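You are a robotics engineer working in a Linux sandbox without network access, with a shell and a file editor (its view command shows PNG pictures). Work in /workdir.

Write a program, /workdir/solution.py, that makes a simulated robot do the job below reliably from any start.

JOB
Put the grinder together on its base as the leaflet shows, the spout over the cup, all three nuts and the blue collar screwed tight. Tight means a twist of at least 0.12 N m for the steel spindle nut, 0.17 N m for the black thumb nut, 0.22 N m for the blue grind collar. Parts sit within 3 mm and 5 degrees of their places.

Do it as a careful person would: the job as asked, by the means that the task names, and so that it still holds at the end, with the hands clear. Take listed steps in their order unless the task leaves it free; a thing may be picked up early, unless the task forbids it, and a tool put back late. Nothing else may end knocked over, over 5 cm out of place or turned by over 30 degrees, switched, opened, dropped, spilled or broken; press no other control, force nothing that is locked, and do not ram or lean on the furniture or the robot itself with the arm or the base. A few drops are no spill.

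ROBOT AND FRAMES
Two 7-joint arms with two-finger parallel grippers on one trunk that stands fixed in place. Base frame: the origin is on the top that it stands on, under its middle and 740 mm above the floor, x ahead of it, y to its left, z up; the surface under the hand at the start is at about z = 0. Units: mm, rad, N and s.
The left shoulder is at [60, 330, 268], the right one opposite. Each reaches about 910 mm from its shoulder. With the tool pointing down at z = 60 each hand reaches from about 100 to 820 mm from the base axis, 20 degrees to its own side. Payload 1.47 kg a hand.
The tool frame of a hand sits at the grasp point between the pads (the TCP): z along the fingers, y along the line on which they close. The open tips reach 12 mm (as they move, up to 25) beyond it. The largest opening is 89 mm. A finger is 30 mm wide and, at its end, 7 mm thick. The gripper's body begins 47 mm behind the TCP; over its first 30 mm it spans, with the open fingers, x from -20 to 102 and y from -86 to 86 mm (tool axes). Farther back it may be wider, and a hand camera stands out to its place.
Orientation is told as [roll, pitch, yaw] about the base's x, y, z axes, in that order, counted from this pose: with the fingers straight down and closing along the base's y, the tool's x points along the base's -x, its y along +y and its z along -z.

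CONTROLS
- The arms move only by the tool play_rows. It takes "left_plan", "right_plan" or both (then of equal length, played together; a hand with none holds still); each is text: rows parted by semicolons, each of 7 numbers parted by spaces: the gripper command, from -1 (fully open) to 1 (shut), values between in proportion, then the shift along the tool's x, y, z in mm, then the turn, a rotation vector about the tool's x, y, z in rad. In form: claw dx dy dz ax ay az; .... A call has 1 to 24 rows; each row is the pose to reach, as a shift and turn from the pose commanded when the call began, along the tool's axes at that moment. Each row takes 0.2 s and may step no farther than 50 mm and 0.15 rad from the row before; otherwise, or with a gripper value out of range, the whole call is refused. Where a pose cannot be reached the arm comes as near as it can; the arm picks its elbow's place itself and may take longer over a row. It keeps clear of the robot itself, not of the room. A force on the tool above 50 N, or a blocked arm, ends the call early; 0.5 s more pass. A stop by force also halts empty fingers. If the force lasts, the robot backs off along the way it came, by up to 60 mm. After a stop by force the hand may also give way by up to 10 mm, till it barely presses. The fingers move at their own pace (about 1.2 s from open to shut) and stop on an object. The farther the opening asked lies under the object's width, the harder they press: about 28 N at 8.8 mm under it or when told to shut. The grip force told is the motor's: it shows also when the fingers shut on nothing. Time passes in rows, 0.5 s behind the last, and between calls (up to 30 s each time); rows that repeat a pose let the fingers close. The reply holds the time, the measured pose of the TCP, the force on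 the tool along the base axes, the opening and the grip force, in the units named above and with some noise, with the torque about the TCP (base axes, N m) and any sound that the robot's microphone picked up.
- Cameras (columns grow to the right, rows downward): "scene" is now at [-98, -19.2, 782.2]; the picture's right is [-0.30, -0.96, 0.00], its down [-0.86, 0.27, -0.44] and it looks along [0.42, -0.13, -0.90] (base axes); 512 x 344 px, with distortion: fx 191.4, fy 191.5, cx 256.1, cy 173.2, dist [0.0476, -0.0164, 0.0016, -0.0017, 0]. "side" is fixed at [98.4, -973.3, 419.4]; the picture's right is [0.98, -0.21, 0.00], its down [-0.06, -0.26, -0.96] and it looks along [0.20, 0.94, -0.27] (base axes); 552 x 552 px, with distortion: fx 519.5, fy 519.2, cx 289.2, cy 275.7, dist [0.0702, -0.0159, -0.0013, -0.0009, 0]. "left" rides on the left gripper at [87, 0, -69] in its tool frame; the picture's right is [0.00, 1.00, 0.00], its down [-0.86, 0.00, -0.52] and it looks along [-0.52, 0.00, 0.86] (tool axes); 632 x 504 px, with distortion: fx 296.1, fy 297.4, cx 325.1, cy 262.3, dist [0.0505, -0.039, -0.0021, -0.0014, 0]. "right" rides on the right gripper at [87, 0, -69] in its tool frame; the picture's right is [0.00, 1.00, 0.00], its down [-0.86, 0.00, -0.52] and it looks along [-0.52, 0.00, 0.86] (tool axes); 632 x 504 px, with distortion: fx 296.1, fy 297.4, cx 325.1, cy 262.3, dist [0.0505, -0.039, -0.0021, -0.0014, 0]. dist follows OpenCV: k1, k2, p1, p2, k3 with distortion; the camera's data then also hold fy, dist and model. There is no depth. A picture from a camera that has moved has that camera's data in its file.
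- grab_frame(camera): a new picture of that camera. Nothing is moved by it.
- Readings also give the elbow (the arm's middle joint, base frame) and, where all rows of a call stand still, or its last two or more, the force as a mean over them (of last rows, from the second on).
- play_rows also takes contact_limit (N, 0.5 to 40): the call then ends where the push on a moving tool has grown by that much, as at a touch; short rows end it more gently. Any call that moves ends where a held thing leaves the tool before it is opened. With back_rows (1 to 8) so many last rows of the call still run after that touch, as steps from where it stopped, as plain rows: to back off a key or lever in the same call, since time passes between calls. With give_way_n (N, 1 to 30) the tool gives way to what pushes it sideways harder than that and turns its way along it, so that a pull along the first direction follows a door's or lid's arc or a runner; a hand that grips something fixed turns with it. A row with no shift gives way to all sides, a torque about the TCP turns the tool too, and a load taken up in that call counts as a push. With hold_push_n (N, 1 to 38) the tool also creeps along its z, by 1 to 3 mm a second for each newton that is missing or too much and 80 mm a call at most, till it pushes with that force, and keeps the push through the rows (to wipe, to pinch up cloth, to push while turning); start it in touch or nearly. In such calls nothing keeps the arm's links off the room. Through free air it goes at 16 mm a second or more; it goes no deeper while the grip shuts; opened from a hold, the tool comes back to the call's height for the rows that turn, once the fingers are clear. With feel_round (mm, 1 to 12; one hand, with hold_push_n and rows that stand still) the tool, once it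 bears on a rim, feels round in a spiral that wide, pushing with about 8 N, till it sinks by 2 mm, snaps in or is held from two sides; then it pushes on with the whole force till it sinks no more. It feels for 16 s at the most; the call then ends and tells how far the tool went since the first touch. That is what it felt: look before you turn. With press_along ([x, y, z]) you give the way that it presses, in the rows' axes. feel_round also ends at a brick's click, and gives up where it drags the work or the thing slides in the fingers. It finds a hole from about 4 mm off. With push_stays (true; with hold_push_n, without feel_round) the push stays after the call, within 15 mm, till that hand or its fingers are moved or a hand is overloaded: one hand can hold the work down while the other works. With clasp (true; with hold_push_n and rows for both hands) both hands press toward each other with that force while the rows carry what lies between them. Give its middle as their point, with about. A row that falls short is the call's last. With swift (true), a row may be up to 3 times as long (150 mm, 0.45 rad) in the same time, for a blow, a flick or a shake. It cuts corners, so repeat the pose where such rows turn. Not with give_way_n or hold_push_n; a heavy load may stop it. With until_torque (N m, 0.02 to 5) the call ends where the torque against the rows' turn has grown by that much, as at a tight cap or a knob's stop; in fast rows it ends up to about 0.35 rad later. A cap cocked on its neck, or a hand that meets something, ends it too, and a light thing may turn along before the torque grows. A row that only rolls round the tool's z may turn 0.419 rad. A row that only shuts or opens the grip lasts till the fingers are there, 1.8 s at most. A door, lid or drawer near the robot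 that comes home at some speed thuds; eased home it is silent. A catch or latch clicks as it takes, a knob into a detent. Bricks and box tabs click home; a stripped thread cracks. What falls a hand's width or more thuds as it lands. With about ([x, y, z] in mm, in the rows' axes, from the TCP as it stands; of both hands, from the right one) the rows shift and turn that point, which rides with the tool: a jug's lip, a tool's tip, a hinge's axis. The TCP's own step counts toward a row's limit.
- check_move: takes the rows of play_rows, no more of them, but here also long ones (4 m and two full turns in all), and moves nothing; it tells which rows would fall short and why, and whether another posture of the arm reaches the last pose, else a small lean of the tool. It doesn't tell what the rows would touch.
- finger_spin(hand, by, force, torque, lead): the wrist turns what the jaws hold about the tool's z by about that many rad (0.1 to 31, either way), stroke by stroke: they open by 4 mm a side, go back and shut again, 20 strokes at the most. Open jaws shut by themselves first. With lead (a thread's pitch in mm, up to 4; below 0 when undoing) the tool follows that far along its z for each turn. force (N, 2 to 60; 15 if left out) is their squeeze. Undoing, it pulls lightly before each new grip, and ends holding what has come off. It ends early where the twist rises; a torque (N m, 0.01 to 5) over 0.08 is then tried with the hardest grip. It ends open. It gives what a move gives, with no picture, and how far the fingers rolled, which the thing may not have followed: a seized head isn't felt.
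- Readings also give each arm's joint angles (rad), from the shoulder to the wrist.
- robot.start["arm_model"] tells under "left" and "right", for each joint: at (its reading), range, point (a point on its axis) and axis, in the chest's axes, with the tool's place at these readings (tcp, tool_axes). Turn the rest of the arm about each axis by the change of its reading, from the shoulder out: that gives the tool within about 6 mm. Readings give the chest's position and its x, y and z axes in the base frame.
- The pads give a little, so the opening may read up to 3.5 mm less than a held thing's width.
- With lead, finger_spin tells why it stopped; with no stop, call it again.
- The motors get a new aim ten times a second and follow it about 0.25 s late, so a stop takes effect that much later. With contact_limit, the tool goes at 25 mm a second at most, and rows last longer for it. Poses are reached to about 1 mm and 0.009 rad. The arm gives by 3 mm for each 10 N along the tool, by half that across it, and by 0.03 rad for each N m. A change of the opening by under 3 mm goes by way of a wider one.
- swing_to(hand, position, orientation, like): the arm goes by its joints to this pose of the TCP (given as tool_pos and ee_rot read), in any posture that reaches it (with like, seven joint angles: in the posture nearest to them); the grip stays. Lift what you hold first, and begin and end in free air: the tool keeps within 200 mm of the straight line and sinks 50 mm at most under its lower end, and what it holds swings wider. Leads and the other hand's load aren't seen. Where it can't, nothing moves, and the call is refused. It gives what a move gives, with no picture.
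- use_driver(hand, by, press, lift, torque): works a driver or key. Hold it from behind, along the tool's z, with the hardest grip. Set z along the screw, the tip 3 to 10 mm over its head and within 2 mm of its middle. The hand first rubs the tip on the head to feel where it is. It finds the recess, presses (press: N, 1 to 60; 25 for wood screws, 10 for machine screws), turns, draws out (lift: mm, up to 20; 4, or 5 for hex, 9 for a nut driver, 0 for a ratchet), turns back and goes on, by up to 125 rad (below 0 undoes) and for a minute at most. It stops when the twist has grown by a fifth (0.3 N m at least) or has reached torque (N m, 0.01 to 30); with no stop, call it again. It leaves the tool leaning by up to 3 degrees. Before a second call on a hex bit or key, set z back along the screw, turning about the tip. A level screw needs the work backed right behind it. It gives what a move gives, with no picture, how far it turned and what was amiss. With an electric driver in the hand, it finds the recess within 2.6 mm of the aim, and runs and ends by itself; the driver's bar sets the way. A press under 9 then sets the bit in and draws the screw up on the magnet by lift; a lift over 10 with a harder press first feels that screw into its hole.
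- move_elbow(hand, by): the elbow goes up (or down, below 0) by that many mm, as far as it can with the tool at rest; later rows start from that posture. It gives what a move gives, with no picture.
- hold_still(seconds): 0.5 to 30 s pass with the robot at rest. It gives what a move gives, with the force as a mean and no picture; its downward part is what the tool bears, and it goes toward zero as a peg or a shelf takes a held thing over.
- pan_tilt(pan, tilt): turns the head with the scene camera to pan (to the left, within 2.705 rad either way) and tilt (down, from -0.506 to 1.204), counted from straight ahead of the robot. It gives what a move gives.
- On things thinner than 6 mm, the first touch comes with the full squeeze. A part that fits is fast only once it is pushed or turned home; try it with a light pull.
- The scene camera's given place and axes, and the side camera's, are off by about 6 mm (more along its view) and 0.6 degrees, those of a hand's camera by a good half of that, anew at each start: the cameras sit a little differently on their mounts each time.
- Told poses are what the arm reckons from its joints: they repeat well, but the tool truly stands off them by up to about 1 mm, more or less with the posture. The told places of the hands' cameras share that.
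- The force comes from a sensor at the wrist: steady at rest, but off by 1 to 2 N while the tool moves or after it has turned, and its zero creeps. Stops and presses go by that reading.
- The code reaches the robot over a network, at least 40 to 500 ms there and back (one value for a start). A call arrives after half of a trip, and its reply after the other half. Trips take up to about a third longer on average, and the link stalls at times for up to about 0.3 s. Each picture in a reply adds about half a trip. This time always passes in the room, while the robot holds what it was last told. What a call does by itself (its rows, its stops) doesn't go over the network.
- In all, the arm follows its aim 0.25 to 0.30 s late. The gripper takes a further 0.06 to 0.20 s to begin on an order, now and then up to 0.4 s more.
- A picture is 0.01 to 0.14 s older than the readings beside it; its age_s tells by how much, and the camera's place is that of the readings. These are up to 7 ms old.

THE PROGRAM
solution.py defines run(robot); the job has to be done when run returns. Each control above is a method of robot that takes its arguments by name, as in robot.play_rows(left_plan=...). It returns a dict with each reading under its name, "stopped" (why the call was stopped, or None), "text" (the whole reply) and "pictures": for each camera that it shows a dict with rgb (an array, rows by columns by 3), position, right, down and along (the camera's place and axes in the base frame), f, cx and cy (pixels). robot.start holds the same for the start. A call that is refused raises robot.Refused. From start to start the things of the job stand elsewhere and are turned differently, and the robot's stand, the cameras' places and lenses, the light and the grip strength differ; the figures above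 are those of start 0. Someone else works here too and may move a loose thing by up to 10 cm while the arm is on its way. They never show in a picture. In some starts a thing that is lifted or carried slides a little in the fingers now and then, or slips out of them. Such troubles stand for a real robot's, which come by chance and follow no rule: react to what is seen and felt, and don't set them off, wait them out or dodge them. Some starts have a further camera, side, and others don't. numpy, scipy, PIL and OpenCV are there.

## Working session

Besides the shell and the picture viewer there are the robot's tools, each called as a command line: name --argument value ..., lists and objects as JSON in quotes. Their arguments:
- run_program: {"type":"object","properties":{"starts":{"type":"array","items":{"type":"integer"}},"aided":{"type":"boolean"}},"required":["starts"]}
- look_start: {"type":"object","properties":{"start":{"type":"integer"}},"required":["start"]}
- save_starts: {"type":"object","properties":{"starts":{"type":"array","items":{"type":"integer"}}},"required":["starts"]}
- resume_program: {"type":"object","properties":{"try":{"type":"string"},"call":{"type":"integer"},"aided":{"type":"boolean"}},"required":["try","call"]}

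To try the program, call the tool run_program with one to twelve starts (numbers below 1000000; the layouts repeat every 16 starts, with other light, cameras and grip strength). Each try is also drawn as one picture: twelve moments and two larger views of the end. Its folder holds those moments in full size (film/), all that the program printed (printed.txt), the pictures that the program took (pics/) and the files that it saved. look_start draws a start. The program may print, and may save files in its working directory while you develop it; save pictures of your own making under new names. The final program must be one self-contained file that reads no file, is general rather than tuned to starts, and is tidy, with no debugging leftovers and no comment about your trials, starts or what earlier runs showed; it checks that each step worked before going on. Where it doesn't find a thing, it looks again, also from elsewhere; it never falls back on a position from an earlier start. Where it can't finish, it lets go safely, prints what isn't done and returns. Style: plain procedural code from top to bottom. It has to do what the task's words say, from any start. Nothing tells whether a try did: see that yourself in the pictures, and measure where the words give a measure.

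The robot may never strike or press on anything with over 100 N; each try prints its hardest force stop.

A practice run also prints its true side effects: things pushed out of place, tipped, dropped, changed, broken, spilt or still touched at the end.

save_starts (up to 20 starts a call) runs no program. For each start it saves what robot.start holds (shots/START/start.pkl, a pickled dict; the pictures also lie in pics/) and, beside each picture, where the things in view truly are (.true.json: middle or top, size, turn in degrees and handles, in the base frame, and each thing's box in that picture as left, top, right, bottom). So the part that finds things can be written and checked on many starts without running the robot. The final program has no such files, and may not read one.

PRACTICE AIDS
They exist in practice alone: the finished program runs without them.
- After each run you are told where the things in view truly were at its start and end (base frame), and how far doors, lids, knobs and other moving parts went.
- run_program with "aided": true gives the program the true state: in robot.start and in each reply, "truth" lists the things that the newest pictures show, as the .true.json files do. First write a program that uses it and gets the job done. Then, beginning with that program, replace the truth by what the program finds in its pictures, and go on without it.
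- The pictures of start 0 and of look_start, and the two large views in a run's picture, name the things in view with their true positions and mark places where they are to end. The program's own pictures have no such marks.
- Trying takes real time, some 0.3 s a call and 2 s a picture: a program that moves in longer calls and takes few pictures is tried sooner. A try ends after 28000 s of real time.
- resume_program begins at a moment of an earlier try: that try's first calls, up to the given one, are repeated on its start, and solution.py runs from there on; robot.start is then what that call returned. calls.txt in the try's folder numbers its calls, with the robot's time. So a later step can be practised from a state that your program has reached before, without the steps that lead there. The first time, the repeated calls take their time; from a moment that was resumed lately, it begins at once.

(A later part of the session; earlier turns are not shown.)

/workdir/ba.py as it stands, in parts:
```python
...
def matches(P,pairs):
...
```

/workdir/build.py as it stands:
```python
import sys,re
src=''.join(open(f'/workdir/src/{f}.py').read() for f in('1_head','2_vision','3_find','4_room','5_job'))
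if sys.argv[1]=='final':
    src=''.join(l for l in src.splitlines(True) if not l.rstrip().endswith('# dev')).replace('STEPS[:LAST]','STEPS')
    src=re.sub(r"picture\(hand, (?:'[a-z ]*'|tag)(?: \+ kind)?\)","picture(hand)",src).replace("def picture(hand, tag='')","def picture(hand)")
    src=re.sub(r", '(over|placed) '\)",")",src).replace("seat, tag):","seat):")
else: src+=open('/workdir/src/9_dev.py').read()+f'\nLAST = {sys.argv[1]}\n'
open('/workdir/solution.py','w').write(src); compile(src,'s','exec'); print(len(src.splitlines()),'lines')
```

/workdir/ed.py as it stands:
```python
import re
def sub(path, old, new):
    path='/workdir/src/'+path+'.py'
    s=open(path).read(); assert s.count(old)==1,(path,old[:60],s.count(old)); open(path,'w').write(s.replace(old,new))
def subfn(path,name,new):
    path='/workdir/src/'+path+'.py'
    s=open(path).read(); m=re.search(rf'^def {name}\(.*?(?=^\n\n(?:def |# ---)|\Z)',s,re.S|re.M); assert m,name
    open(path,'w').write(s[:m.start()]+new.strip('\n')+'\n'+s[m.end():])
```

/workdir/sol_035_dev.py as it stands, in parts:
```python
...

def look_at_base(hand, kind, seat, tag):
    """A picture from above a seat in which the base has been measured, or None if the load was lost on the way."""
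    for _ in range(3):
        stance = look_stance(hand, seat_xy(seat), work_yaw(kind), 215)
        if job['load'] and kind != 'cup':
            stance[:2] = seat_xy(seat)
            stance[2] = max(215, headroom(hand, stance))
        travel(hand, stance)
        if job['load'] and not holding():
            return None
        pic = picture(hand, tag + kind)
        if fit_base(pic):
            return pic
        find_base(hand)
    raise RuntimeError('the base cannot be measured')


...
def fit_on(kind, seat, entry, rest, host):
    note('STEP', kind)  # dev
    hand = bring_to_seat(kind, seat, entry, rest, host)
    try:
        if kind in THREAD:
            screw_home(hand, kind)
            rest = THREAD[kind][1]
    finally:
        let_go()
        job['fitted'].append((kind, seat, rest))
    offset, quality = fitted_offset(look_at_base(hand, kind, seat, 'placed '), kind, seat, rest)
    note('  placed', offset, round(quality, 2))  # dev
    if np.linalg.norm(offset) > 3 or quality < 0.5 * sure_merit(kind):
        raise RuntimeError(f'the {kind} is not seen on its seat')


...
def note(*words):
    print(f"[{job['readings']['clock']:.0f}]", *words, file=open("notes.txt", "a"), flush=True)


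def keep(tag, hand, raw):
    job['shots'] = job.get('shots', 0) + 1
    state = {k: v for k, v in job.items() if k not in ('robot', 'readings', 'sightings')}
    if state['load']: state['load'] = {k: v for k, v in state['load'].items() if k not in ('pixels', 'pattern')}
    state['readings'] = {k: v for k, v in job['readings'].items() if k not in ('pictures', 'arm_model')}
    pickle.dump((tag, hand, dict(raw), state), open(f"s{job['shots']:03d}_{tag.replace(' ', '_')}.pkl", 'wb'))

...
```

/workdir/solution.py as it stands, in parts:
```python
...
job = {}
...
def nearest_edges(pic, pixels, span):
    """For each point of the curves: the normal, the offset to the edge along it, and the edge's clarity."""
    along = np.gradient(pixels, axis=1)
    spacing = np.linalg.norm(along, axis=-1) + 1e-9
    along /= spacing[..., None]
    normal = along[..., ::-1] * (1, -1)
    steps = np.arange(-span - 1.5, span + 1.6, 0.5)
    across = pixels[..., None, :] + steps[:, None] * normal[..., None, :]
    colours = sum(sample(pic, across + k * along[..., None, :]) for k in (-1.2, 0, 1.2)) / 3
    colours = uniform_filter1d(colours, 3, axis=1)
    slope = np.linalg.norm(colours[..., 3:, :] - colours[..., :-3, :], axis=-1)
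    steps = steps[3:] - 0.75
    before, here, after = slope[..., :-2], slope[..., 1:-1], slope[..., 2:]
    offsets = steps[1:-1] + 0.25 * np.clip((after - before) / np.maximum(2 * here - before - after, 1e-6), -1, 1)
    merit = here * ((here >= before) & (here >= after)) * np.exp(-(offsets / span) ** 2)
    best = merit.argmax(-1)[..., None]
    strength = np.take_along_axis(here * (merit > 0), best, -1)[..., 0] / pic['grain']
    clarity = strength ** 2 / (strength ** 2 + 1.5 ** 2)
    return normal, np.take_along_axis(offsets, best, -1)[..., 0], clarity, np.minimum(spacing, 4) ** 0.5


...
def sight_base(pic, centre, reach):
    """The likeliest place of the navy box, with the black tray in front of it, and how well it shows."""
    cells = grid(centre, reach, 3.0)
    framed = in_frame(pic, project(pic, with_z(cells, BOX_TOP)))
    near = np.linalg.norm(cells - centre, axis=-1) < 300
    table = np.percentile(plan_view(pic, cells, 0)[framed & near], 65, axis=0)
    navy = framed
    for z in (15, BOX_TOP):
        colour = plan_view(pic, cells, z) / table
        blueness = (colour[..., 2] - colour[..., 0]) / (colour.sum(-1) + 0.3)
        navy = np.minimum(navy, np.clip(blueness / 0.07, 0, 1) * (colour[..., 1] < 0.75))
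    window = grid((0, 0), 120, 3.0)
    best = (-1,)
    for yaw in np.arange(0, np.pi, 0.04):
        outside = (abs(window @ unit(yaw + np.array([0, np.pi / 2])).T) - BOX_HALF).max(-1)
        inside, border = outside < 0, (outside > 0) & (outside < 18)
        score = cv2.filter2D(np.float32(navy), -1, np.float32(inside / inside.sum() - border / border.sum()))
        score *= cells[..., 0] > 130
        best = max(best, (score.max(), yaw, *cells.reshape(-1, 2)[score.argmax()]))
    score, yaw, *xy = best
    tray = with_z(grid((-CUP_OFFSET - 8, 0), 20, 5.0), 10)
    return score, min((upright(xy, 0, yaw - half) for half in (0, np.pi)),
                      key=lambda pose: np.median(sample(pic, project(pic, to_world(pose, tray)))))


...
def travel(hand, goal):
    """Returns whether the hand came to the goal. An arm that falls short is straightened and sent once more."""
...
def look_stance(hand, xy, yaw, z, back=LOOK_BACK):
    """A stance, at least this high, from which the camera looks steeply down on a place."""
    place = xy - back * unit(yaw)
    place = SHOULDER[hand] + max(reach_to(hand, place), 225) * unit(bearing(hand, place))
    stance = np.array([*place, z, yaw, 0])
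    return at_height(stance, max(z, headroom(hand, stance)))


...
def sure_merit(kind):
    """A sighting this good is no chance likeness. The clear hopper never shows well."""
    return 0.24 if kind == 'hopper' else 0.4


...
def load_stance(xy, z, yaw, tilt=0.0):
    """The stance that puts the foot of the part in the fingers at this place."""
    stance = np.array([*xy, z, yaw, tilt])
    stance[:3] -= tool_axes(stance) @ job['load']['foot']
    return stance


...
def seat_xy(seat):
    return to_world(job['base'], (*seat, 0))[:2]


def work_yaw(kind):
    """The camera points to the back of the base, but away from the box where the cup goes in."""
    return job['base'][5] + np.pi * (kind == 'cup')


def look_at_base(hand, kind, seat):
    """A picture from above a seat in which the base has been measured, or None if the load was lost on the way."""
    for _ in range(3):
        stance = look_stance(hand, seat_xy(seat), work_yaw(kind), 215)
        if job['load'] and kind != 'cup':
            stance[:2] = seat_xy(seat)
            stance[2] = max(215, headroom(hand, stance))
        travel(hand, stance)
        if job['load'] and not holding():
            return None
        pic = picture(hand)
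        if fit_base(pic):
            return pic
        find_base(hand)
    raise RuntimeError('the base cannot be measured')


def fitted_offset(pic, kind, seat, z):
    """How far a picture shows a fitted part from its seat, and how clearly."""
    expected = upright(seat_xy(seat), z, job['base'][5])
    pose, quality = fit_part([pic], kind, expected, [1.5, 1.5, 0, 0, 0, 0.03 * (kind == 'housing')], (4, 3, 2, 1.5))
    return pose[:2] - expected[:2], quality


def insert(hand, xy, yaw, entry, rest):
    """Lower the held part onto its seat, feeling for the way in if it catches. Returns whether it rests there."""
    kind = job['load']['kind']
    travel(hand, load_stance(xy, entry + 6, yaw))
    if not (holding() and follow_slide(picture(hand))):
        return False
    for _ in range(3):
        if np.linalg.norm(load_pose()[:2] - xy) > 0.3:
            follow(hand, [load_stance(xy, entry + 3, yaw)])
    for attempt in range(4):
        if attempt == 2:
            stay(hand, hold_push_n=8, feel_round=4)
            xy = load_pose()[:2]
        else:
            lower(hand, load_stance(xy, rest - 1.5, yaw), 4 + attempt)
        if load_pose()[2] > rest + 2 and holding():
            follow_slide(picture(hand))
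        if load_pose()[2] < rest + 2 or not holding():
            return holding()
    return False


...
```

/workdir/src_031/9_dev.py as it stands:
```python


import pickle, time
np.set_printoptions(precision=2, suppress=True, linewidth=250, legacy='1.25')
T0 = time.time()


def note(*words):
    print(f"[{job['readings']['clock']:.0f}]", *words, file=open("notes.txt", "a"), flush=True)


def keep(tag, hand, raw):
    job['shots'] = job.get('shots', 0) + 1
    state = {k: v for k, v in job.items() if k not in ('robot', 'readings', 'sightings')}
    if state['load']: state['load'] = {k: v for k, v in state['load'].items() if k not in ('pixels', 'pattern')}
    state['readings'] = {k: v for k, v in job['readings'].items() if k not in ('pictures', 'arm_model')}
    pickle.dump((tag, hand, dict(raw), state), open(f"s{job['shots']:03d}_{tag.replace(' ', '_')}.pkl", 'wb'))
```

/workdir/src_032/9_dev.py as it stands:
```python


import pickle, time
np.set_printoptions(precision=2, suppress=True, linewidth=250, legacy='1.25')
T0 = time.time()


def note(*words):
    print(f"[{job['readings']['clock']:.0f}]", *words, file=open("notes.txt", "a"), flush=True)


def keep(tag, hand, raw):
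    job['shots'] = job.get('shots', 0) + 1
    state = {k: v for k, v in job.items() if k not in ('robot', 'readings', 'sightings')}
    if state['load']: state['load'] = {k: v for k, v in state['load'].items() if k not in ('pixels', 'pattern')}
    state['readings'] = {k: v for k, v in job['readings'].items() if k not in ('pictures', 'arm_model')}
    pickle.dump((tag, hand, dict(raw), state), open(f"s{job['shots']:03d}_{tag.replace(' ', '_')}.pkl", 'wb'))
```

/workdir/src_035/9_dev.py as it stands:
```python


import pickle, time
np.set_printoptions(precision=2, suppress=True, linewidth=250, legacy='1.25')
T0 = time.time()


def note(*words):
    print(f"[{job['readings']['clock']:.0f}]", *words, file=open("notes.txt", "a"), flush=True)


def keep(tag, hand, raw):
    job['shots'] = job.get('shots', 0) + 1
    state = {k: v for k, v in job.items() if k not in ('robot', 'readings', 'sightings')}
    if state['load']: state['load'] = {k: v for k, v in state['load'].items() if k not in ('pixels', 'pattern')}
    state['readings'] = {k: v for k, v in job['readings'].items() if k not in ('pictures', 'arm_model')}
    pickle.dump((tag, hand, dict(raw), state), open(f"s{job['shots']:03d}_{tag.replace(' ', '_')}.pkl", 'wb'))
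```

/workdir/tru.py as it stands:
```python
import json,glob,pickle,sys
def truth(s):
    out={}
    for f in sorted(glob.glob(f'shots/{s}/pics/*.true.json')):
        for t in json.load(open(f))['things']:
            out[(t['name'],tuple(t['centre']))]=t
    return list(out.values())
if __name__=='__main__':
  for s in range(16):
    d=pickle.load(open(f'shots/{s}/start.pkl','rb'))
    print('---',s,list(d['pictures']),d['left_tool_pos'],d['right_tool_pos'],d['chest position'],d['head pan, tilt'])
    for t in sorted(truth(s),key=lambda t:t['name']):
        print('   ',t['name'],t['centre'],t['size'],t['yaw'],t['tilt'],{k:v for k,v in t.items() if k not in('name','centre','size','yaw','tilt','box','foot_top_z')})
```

```bash
cd /workdir && for d in runs/025_* runs/03[125]_*; do awk -v d=$d '/STEP/{k=$3} k=="housing"&&(/insert 3/||/slid .* 0.0[0-9] next/){print d, $0}' $d/notes.txt | cut -c1-140; done | head -20; grep -B3 -A10 "  gap" runs/035_start86/notes.txt | cut -c1-170;  grep -B2 -A3 "travel miss" runs/035_start82/notes.txt | cut -c1-190
```

```text
runs/032_start76 [541]   insert 3 [ 2.77 -0.57 16.  ] [-0.6 -0.3  1.5]
runs/032_start76 [605]   slid 5.0 0.04 next 0.03 59.1
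runs/032_start77 [521]   insert 3 [ 0.18 -0.45 15.86] [ 0.3 -0.8 -2.5]
runs/032_start77 [529]   slid 7.0 0.07 next 0.05 58.1
runs/032_start77 [531]   slid 6.5 0.04 next 0.03 58.1
runs/032_start77 [548]   slid 8.75 0.07 next 0.05 58.1
runs/032_start77 [549]   insert 3 [ 1.1   0.07 16.7 ] [-0.4 -0.1 -1.6]
runs/032_start77 [549]   slid 18.0 0.05 next 0.04 58.1
runs/032_start77 [551]   slid 17.75 0.05 next 0.02 58.1
[157]   close [ 220.21 -325.37] [(0.72, 'bush', [-1.4, 0.9], 0, 0)]
[157]   grip bush right r 159 roll 0.0 tilt -0.3 room 26
[166]   low [10.91  0.25 27.49] dz 0.2 shift [ 1.    0.8  -0.32] 0.25
[168]   gap 0.0
[173]   close [ 218.8 -324.5] [(0.86, 'bush', [52.7, 8.6], 0, 0)]
[176]   close [ 271.51 -315.91] [(0.68, 'bush', [0.5, 0.5], 0, 0), (0.26, 'spindle nut', [9.3, 22.9], 0, 0), (0.25, 'spindle nut', [7.7, -25.4], 0, 0)]
[176]   grip bush right r 213 roll 0.0 tilt 0.0 room 20
[185]   low [ 0.66  0.55 27.1 ] dz 0.1 shift [-0.42  0.21  0.  ] 0.44
[187]   shut 19.6 [ 0.66  0.   27.1 ] shift [-0.5   0.05  0.  ] 0.0 0.48
[191]   base [0.6  0.68 0.1 ] 0.92
[191]   slid -0.25 0.48 next 0.26 19.6
[193]   slid 0.0 0.63 next 0.22 19.6
[198]   above [0.6  0.73] -0.029735709790686248
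[199]   stop play_rows stopped in row 5 (right hand): the force on the tool changed by as much as was asked; the commanded pose now lies on the row's line, as far along a
[564]   low [-0.32  0.42 54.9 ] dz -0.1 shift [-0.91 -0.32 -0.01] 0.34
[566]   shut 58.9 [-0.4 -0.  55.2] shift [-0.47 -0.34 -0.  ] 1.5 0.39
[568]   travel miss left [388.97 177.05 215.    -0.78   0.  ] [353.73  -2.65 -17.2    1.56   0.  ] [ 0.24  1.11 -0.07  0.41  0.05  1.62  0.99]
[571]   straighten [ 0.24  1.11 -0.07  0.41  0.05  1.62  0.99] [ 0.25  0.53 -0.03  1.32  0.01  1.29  0.99]
[575]   base [ 1.44 -0.15 -0.4 ] 0.68
[575]   slid 0.0 0.34 next 0.1 58.9
--
[584]   slid 0.5 0.28 next 0.14 58.9
[603]   insert 2 [ 0.   0.  -3.6] [-13.1 -11.    9.1]
[606]   travel miss left [350.31 217.4  215.    -0.79   0.  ] [ 4.59  4.9  -2.7   0.01 -0.01] [ 0.28 -0.52  0.06  2.57  0.03  1.1  -0.46]
[608]   straighten [ 0.28 -0.52  0.06  2.57  0.03  1.1  -0.46] [ 0.33 -0.53  0.01  2.58  0.01  1.09 -0.44]
[609]   base [-0.47 -0.27 -0.03] 0.74
[609]   placed [-0.45  0.46] 0.47
```

```bash
cd /workdir && cat > e34.py <<'E'
from ed import *
sub('2_vision','''    best = merit.argmax(-1)[..., None]
    strength = np.take_along_axis(here * (merit > 0), best, -1)[..., 0] / pic['grain']''','''    chosen = merit.argmax(-1)[..., None]
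    strength = np.take_along_axis(here * (merit > 0), chosen, -1)[..., 0] / pic['grain']''')
sub('2_vision','np.take_along_axis(offsets, best, -1)','np.take_along_axis(offsets, chosen, -1)')
sub('3_find','''    best = (-1,)
''','''    matches = []
''')
sub('3_find','''        best = max(best, (score.max(), yaw, *cells.reshape(-1, 2)[score.argmax()]))
    score, yaw, *xy = best
''','''        matches.append((score.max(), yaw, *cells.reshape(-1, 2)[score.argmax()]))
    score, yaw, *xy = max(matches)
''')
sub('5_job','''    kind = job['load']['kind']
    travel(hand, load_stance(xy, entry + 6, yaw))''','''    kind = job['load']['kind']  # dev
    travel(hand, load_stance(xy, entry + 6, yaw))''')
sub('5_job','def look_at_base(hand, kind, seat, tag):','def look_at_base(hand, kind, seat, tag, aside=0.0):')
sub('5_job','look_stance(hand, seat_xy(seat), work_yaw(kind), 215)','look_stance(hand, seat_xy(seat), work_yaw(kind) + aside, 215)')
sub('5_job','''    offset, quality = fitted_offset(look_at_base(hand, kind, seat, 'placed '), kind, seat, rest)
    note('  placed', offset, round(quality, 2))  # dev
    if np.linalg.norm(offset) > 3 or quality < 0.5 * sure_merit(kind):
        raise RuntimeError(f'the {kind} is not seen on its seat')
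''','''    for aside in (0, 0.8, -0.8):
        offset, quality = fitted_offset(look_at_base(hand, kind, seat, 'placed ', aside), kind, seat, rest)
        note('  placed', offset, round(quality, 2))  # dev
        if np.linalg.norm(offset) < 3 and quality > 0.5 * sure_merit(kind):
            return
    raise RuntimeError(f'the {kind} is not seen on its seat')
''')
E
python3 e34.py && python3 - <<'E'
s=open('/workdir/build.py').read()
s=s.replace('''re.sub(r", '(over|placed) '\\)",")",src).replace("seat, tag):","seat):")''','''re.sub(r", '(over|placed) '([,)])",r"\\2",src).replace("seat, tag,","seat,")''')
open('/workdir/build.py','w').write(s)
E
python3 build.py final && grep -n "look_at_base" solution.py && sed -n '/^def fit_on/,$p' solution.py && sed -n '/^def command/,/^def reading/p;/^def twist_borne/,/^def aim_at/p' solution.py
```

```text
1702 lines
1519:def look_at_base(hand, kind, seat, aside=0.0):
1626:        pic = look_at_base(hand, kind, (0, 0))
1652:        offset, quality = fitted_offset(look_at_base(hand, kind, seat, aside), kind, seat, rest)
def fit_on(kind, seat, entry, rest, host):
    hand = bring_to_seat(kind, seat, entry, rest, host)
    try:
        if kind in THREAD:
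            screw_home(hand, kind)
            rest = THREAD[kind][1]
    finally:
        let_go()
        job['fitted'].append((kind, seat, rest))
    for aside in (0, 0.8, -0.8):
        offset, quality = fitted_offset(look_at_base(hand, kind, seat, aside), kind, seat, rest)
        if np.linalg.norm(offset) < 3 and quality > 0.5 * sure_merit(kind):
            return
    raise RuntimeError(f'the {kind} is not seen on its seat')


# ---------------------------------------------------------------- the job

def get_ready():
    """Find the base, calibrate both hand cameras on it and survey the table."""
    job['base'] = find_base_roughly()
    if not swing('left', parking('left')):
        park('left')
    swing('right', high_stance('right', bearing('right', job['base']), 320))
    for hand in ('right', 'left'):
        take_turn(hand)
        for _ in range(3):
            find_base(hand)
            if calibrate(hand):
                break
        else:
            raise RuntimeError(f'the {hand} camera cannot be calibrated')
        for stance in views(hand, SURVEY):
            look_round(hand, stance)


def withdraw():
    if job['load']:
        set_down()
    for hand in sorted(SHOULDER, key=lambda hand: np.linalg.norm(stance_now(hand)[:2] - job['base'][:2])):
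        park(hand)


def run(robot):
    job.update(robot=robot, readings=robot.start, base=None, load=None, loose=[step[0] for step in STEPS],
               fitted=[], fallen=set(), sightings=[], misses=[], failed_grips=[],
               opening=dict.fromkeys(SHOULDER, OPEN), mount={hand: np.zeros(6) for hand in SHOULDER})
    done = 0
    try:
        get_ready()
        for step in STEPS:
            fit_on(*step)
            done += 1
        print('the grinder is put together')
    except (RuntimeError, robot.Refused) as trouble:
        print(f'stopped: {trouble}; not done:', ', '.join(step[0] for step in STEPS[done:]))
    try:
        if job['base'] is not None:
            withdraw()
    except (RuntimeError, robot.Refused) as trouble:
        print('the hands could not be withdrawn:', trouble)
def command(control, **arguments):
    reply = getattr(job['robot'], control)(**arguments)
    if 'clock' in reply:
        job['readings'] = reply
    return reply


def reading(hand, name):
def twist_borne(hand, kind, enough):
    """Turn a nut on in small steps with the hardest grip. Returns the highest twist felt, stopping at enough."""
    zero, twist = reading(hand, 'torque')[2], 0.0
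    set_fingers(hand, 0)
    for _ in range(24):
        play(hand, 2 * [(0, 0, 0, 0, 0, 0.004 + 18 / GRIP[kind][0] ** 2)])
        twist = max(twist, reading(hand, 'torque')[2] - zero)
        if twist >= enough:
            break
    set_fingers(hand, GRIP[kind][0] + 10)
    return twist


def screw_home(hand, kind):
    pitch, home, wanted = THREAD[kind]
    start, rolled = load_pose(), 0.0
    needed = 2 * np.pi * (start[2] - home) / pitch
    for _ in range(8):
        reply = command('finger_spin', hand=hand, by=float(np.clip(needed + 8 - rolled, 6, 31)), force=20,
                        torque=1.4 * wanted, lead=pitch)
        rolled += abs(reply.get('fingers rolled', 0))
        job['opening'][hand] = GRIP[kind][0] + 10
        if 'nothing' in (reply['stopped'] or ''):
            raise RuntimeError(f'the {kind} has not taken its thread')
        roll = -INWARD[hand] * reading(hand, 'joint angles')[6]
        follow(hand, [load_stance(start[:2], np.interp(rolled, (0, needed), (start[2], home)),
                                  stance_now(hand)[3] + max(-1.8 - roll, 0))])
        if reply['stopped']:
            twist = twist_borne(hand, kind, 1.2 * wanted)
            if twist >= 1.2 * wanted:
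                print(f'the {kind} bears a twist of {twist:.2f} N m')
                return
        if rolled > needed + 25:
            break
    raise RuntimeError(f'the {kind} does not come tight')


def aim_at(pic, seat, host):
```

```bash
cd /workdir && python3 build.py 15 && timeout 300 python3 mock.py 0 2 2>&1 | tail -4; rm -f replies.txt notes.txt s0*.pkl s1*.pkl; python3 build.py final && awk 'length>120' solution.py | wc -l && cp solution.py sol_036_final.py && rm -rf src_036 && cp -r src src_036 && grep -c "note(\|keep(\|# dev\|open(" solution.py
```

```text
1757 lines
the collar bears a twist of 0.30 N m
the grinder is put together
2 clock 471 pics 123 cpu 13.2 base [(0.55, array([-2.,  6.,  0.]))] stock [14]
     [('bush', 198, -0.4, -0.15, 14), ('sweeper', 199, 0.6, -0.15, 23), ('lid', 151, 0.2, -0.3, 61)]
1702 lines
0
0
```

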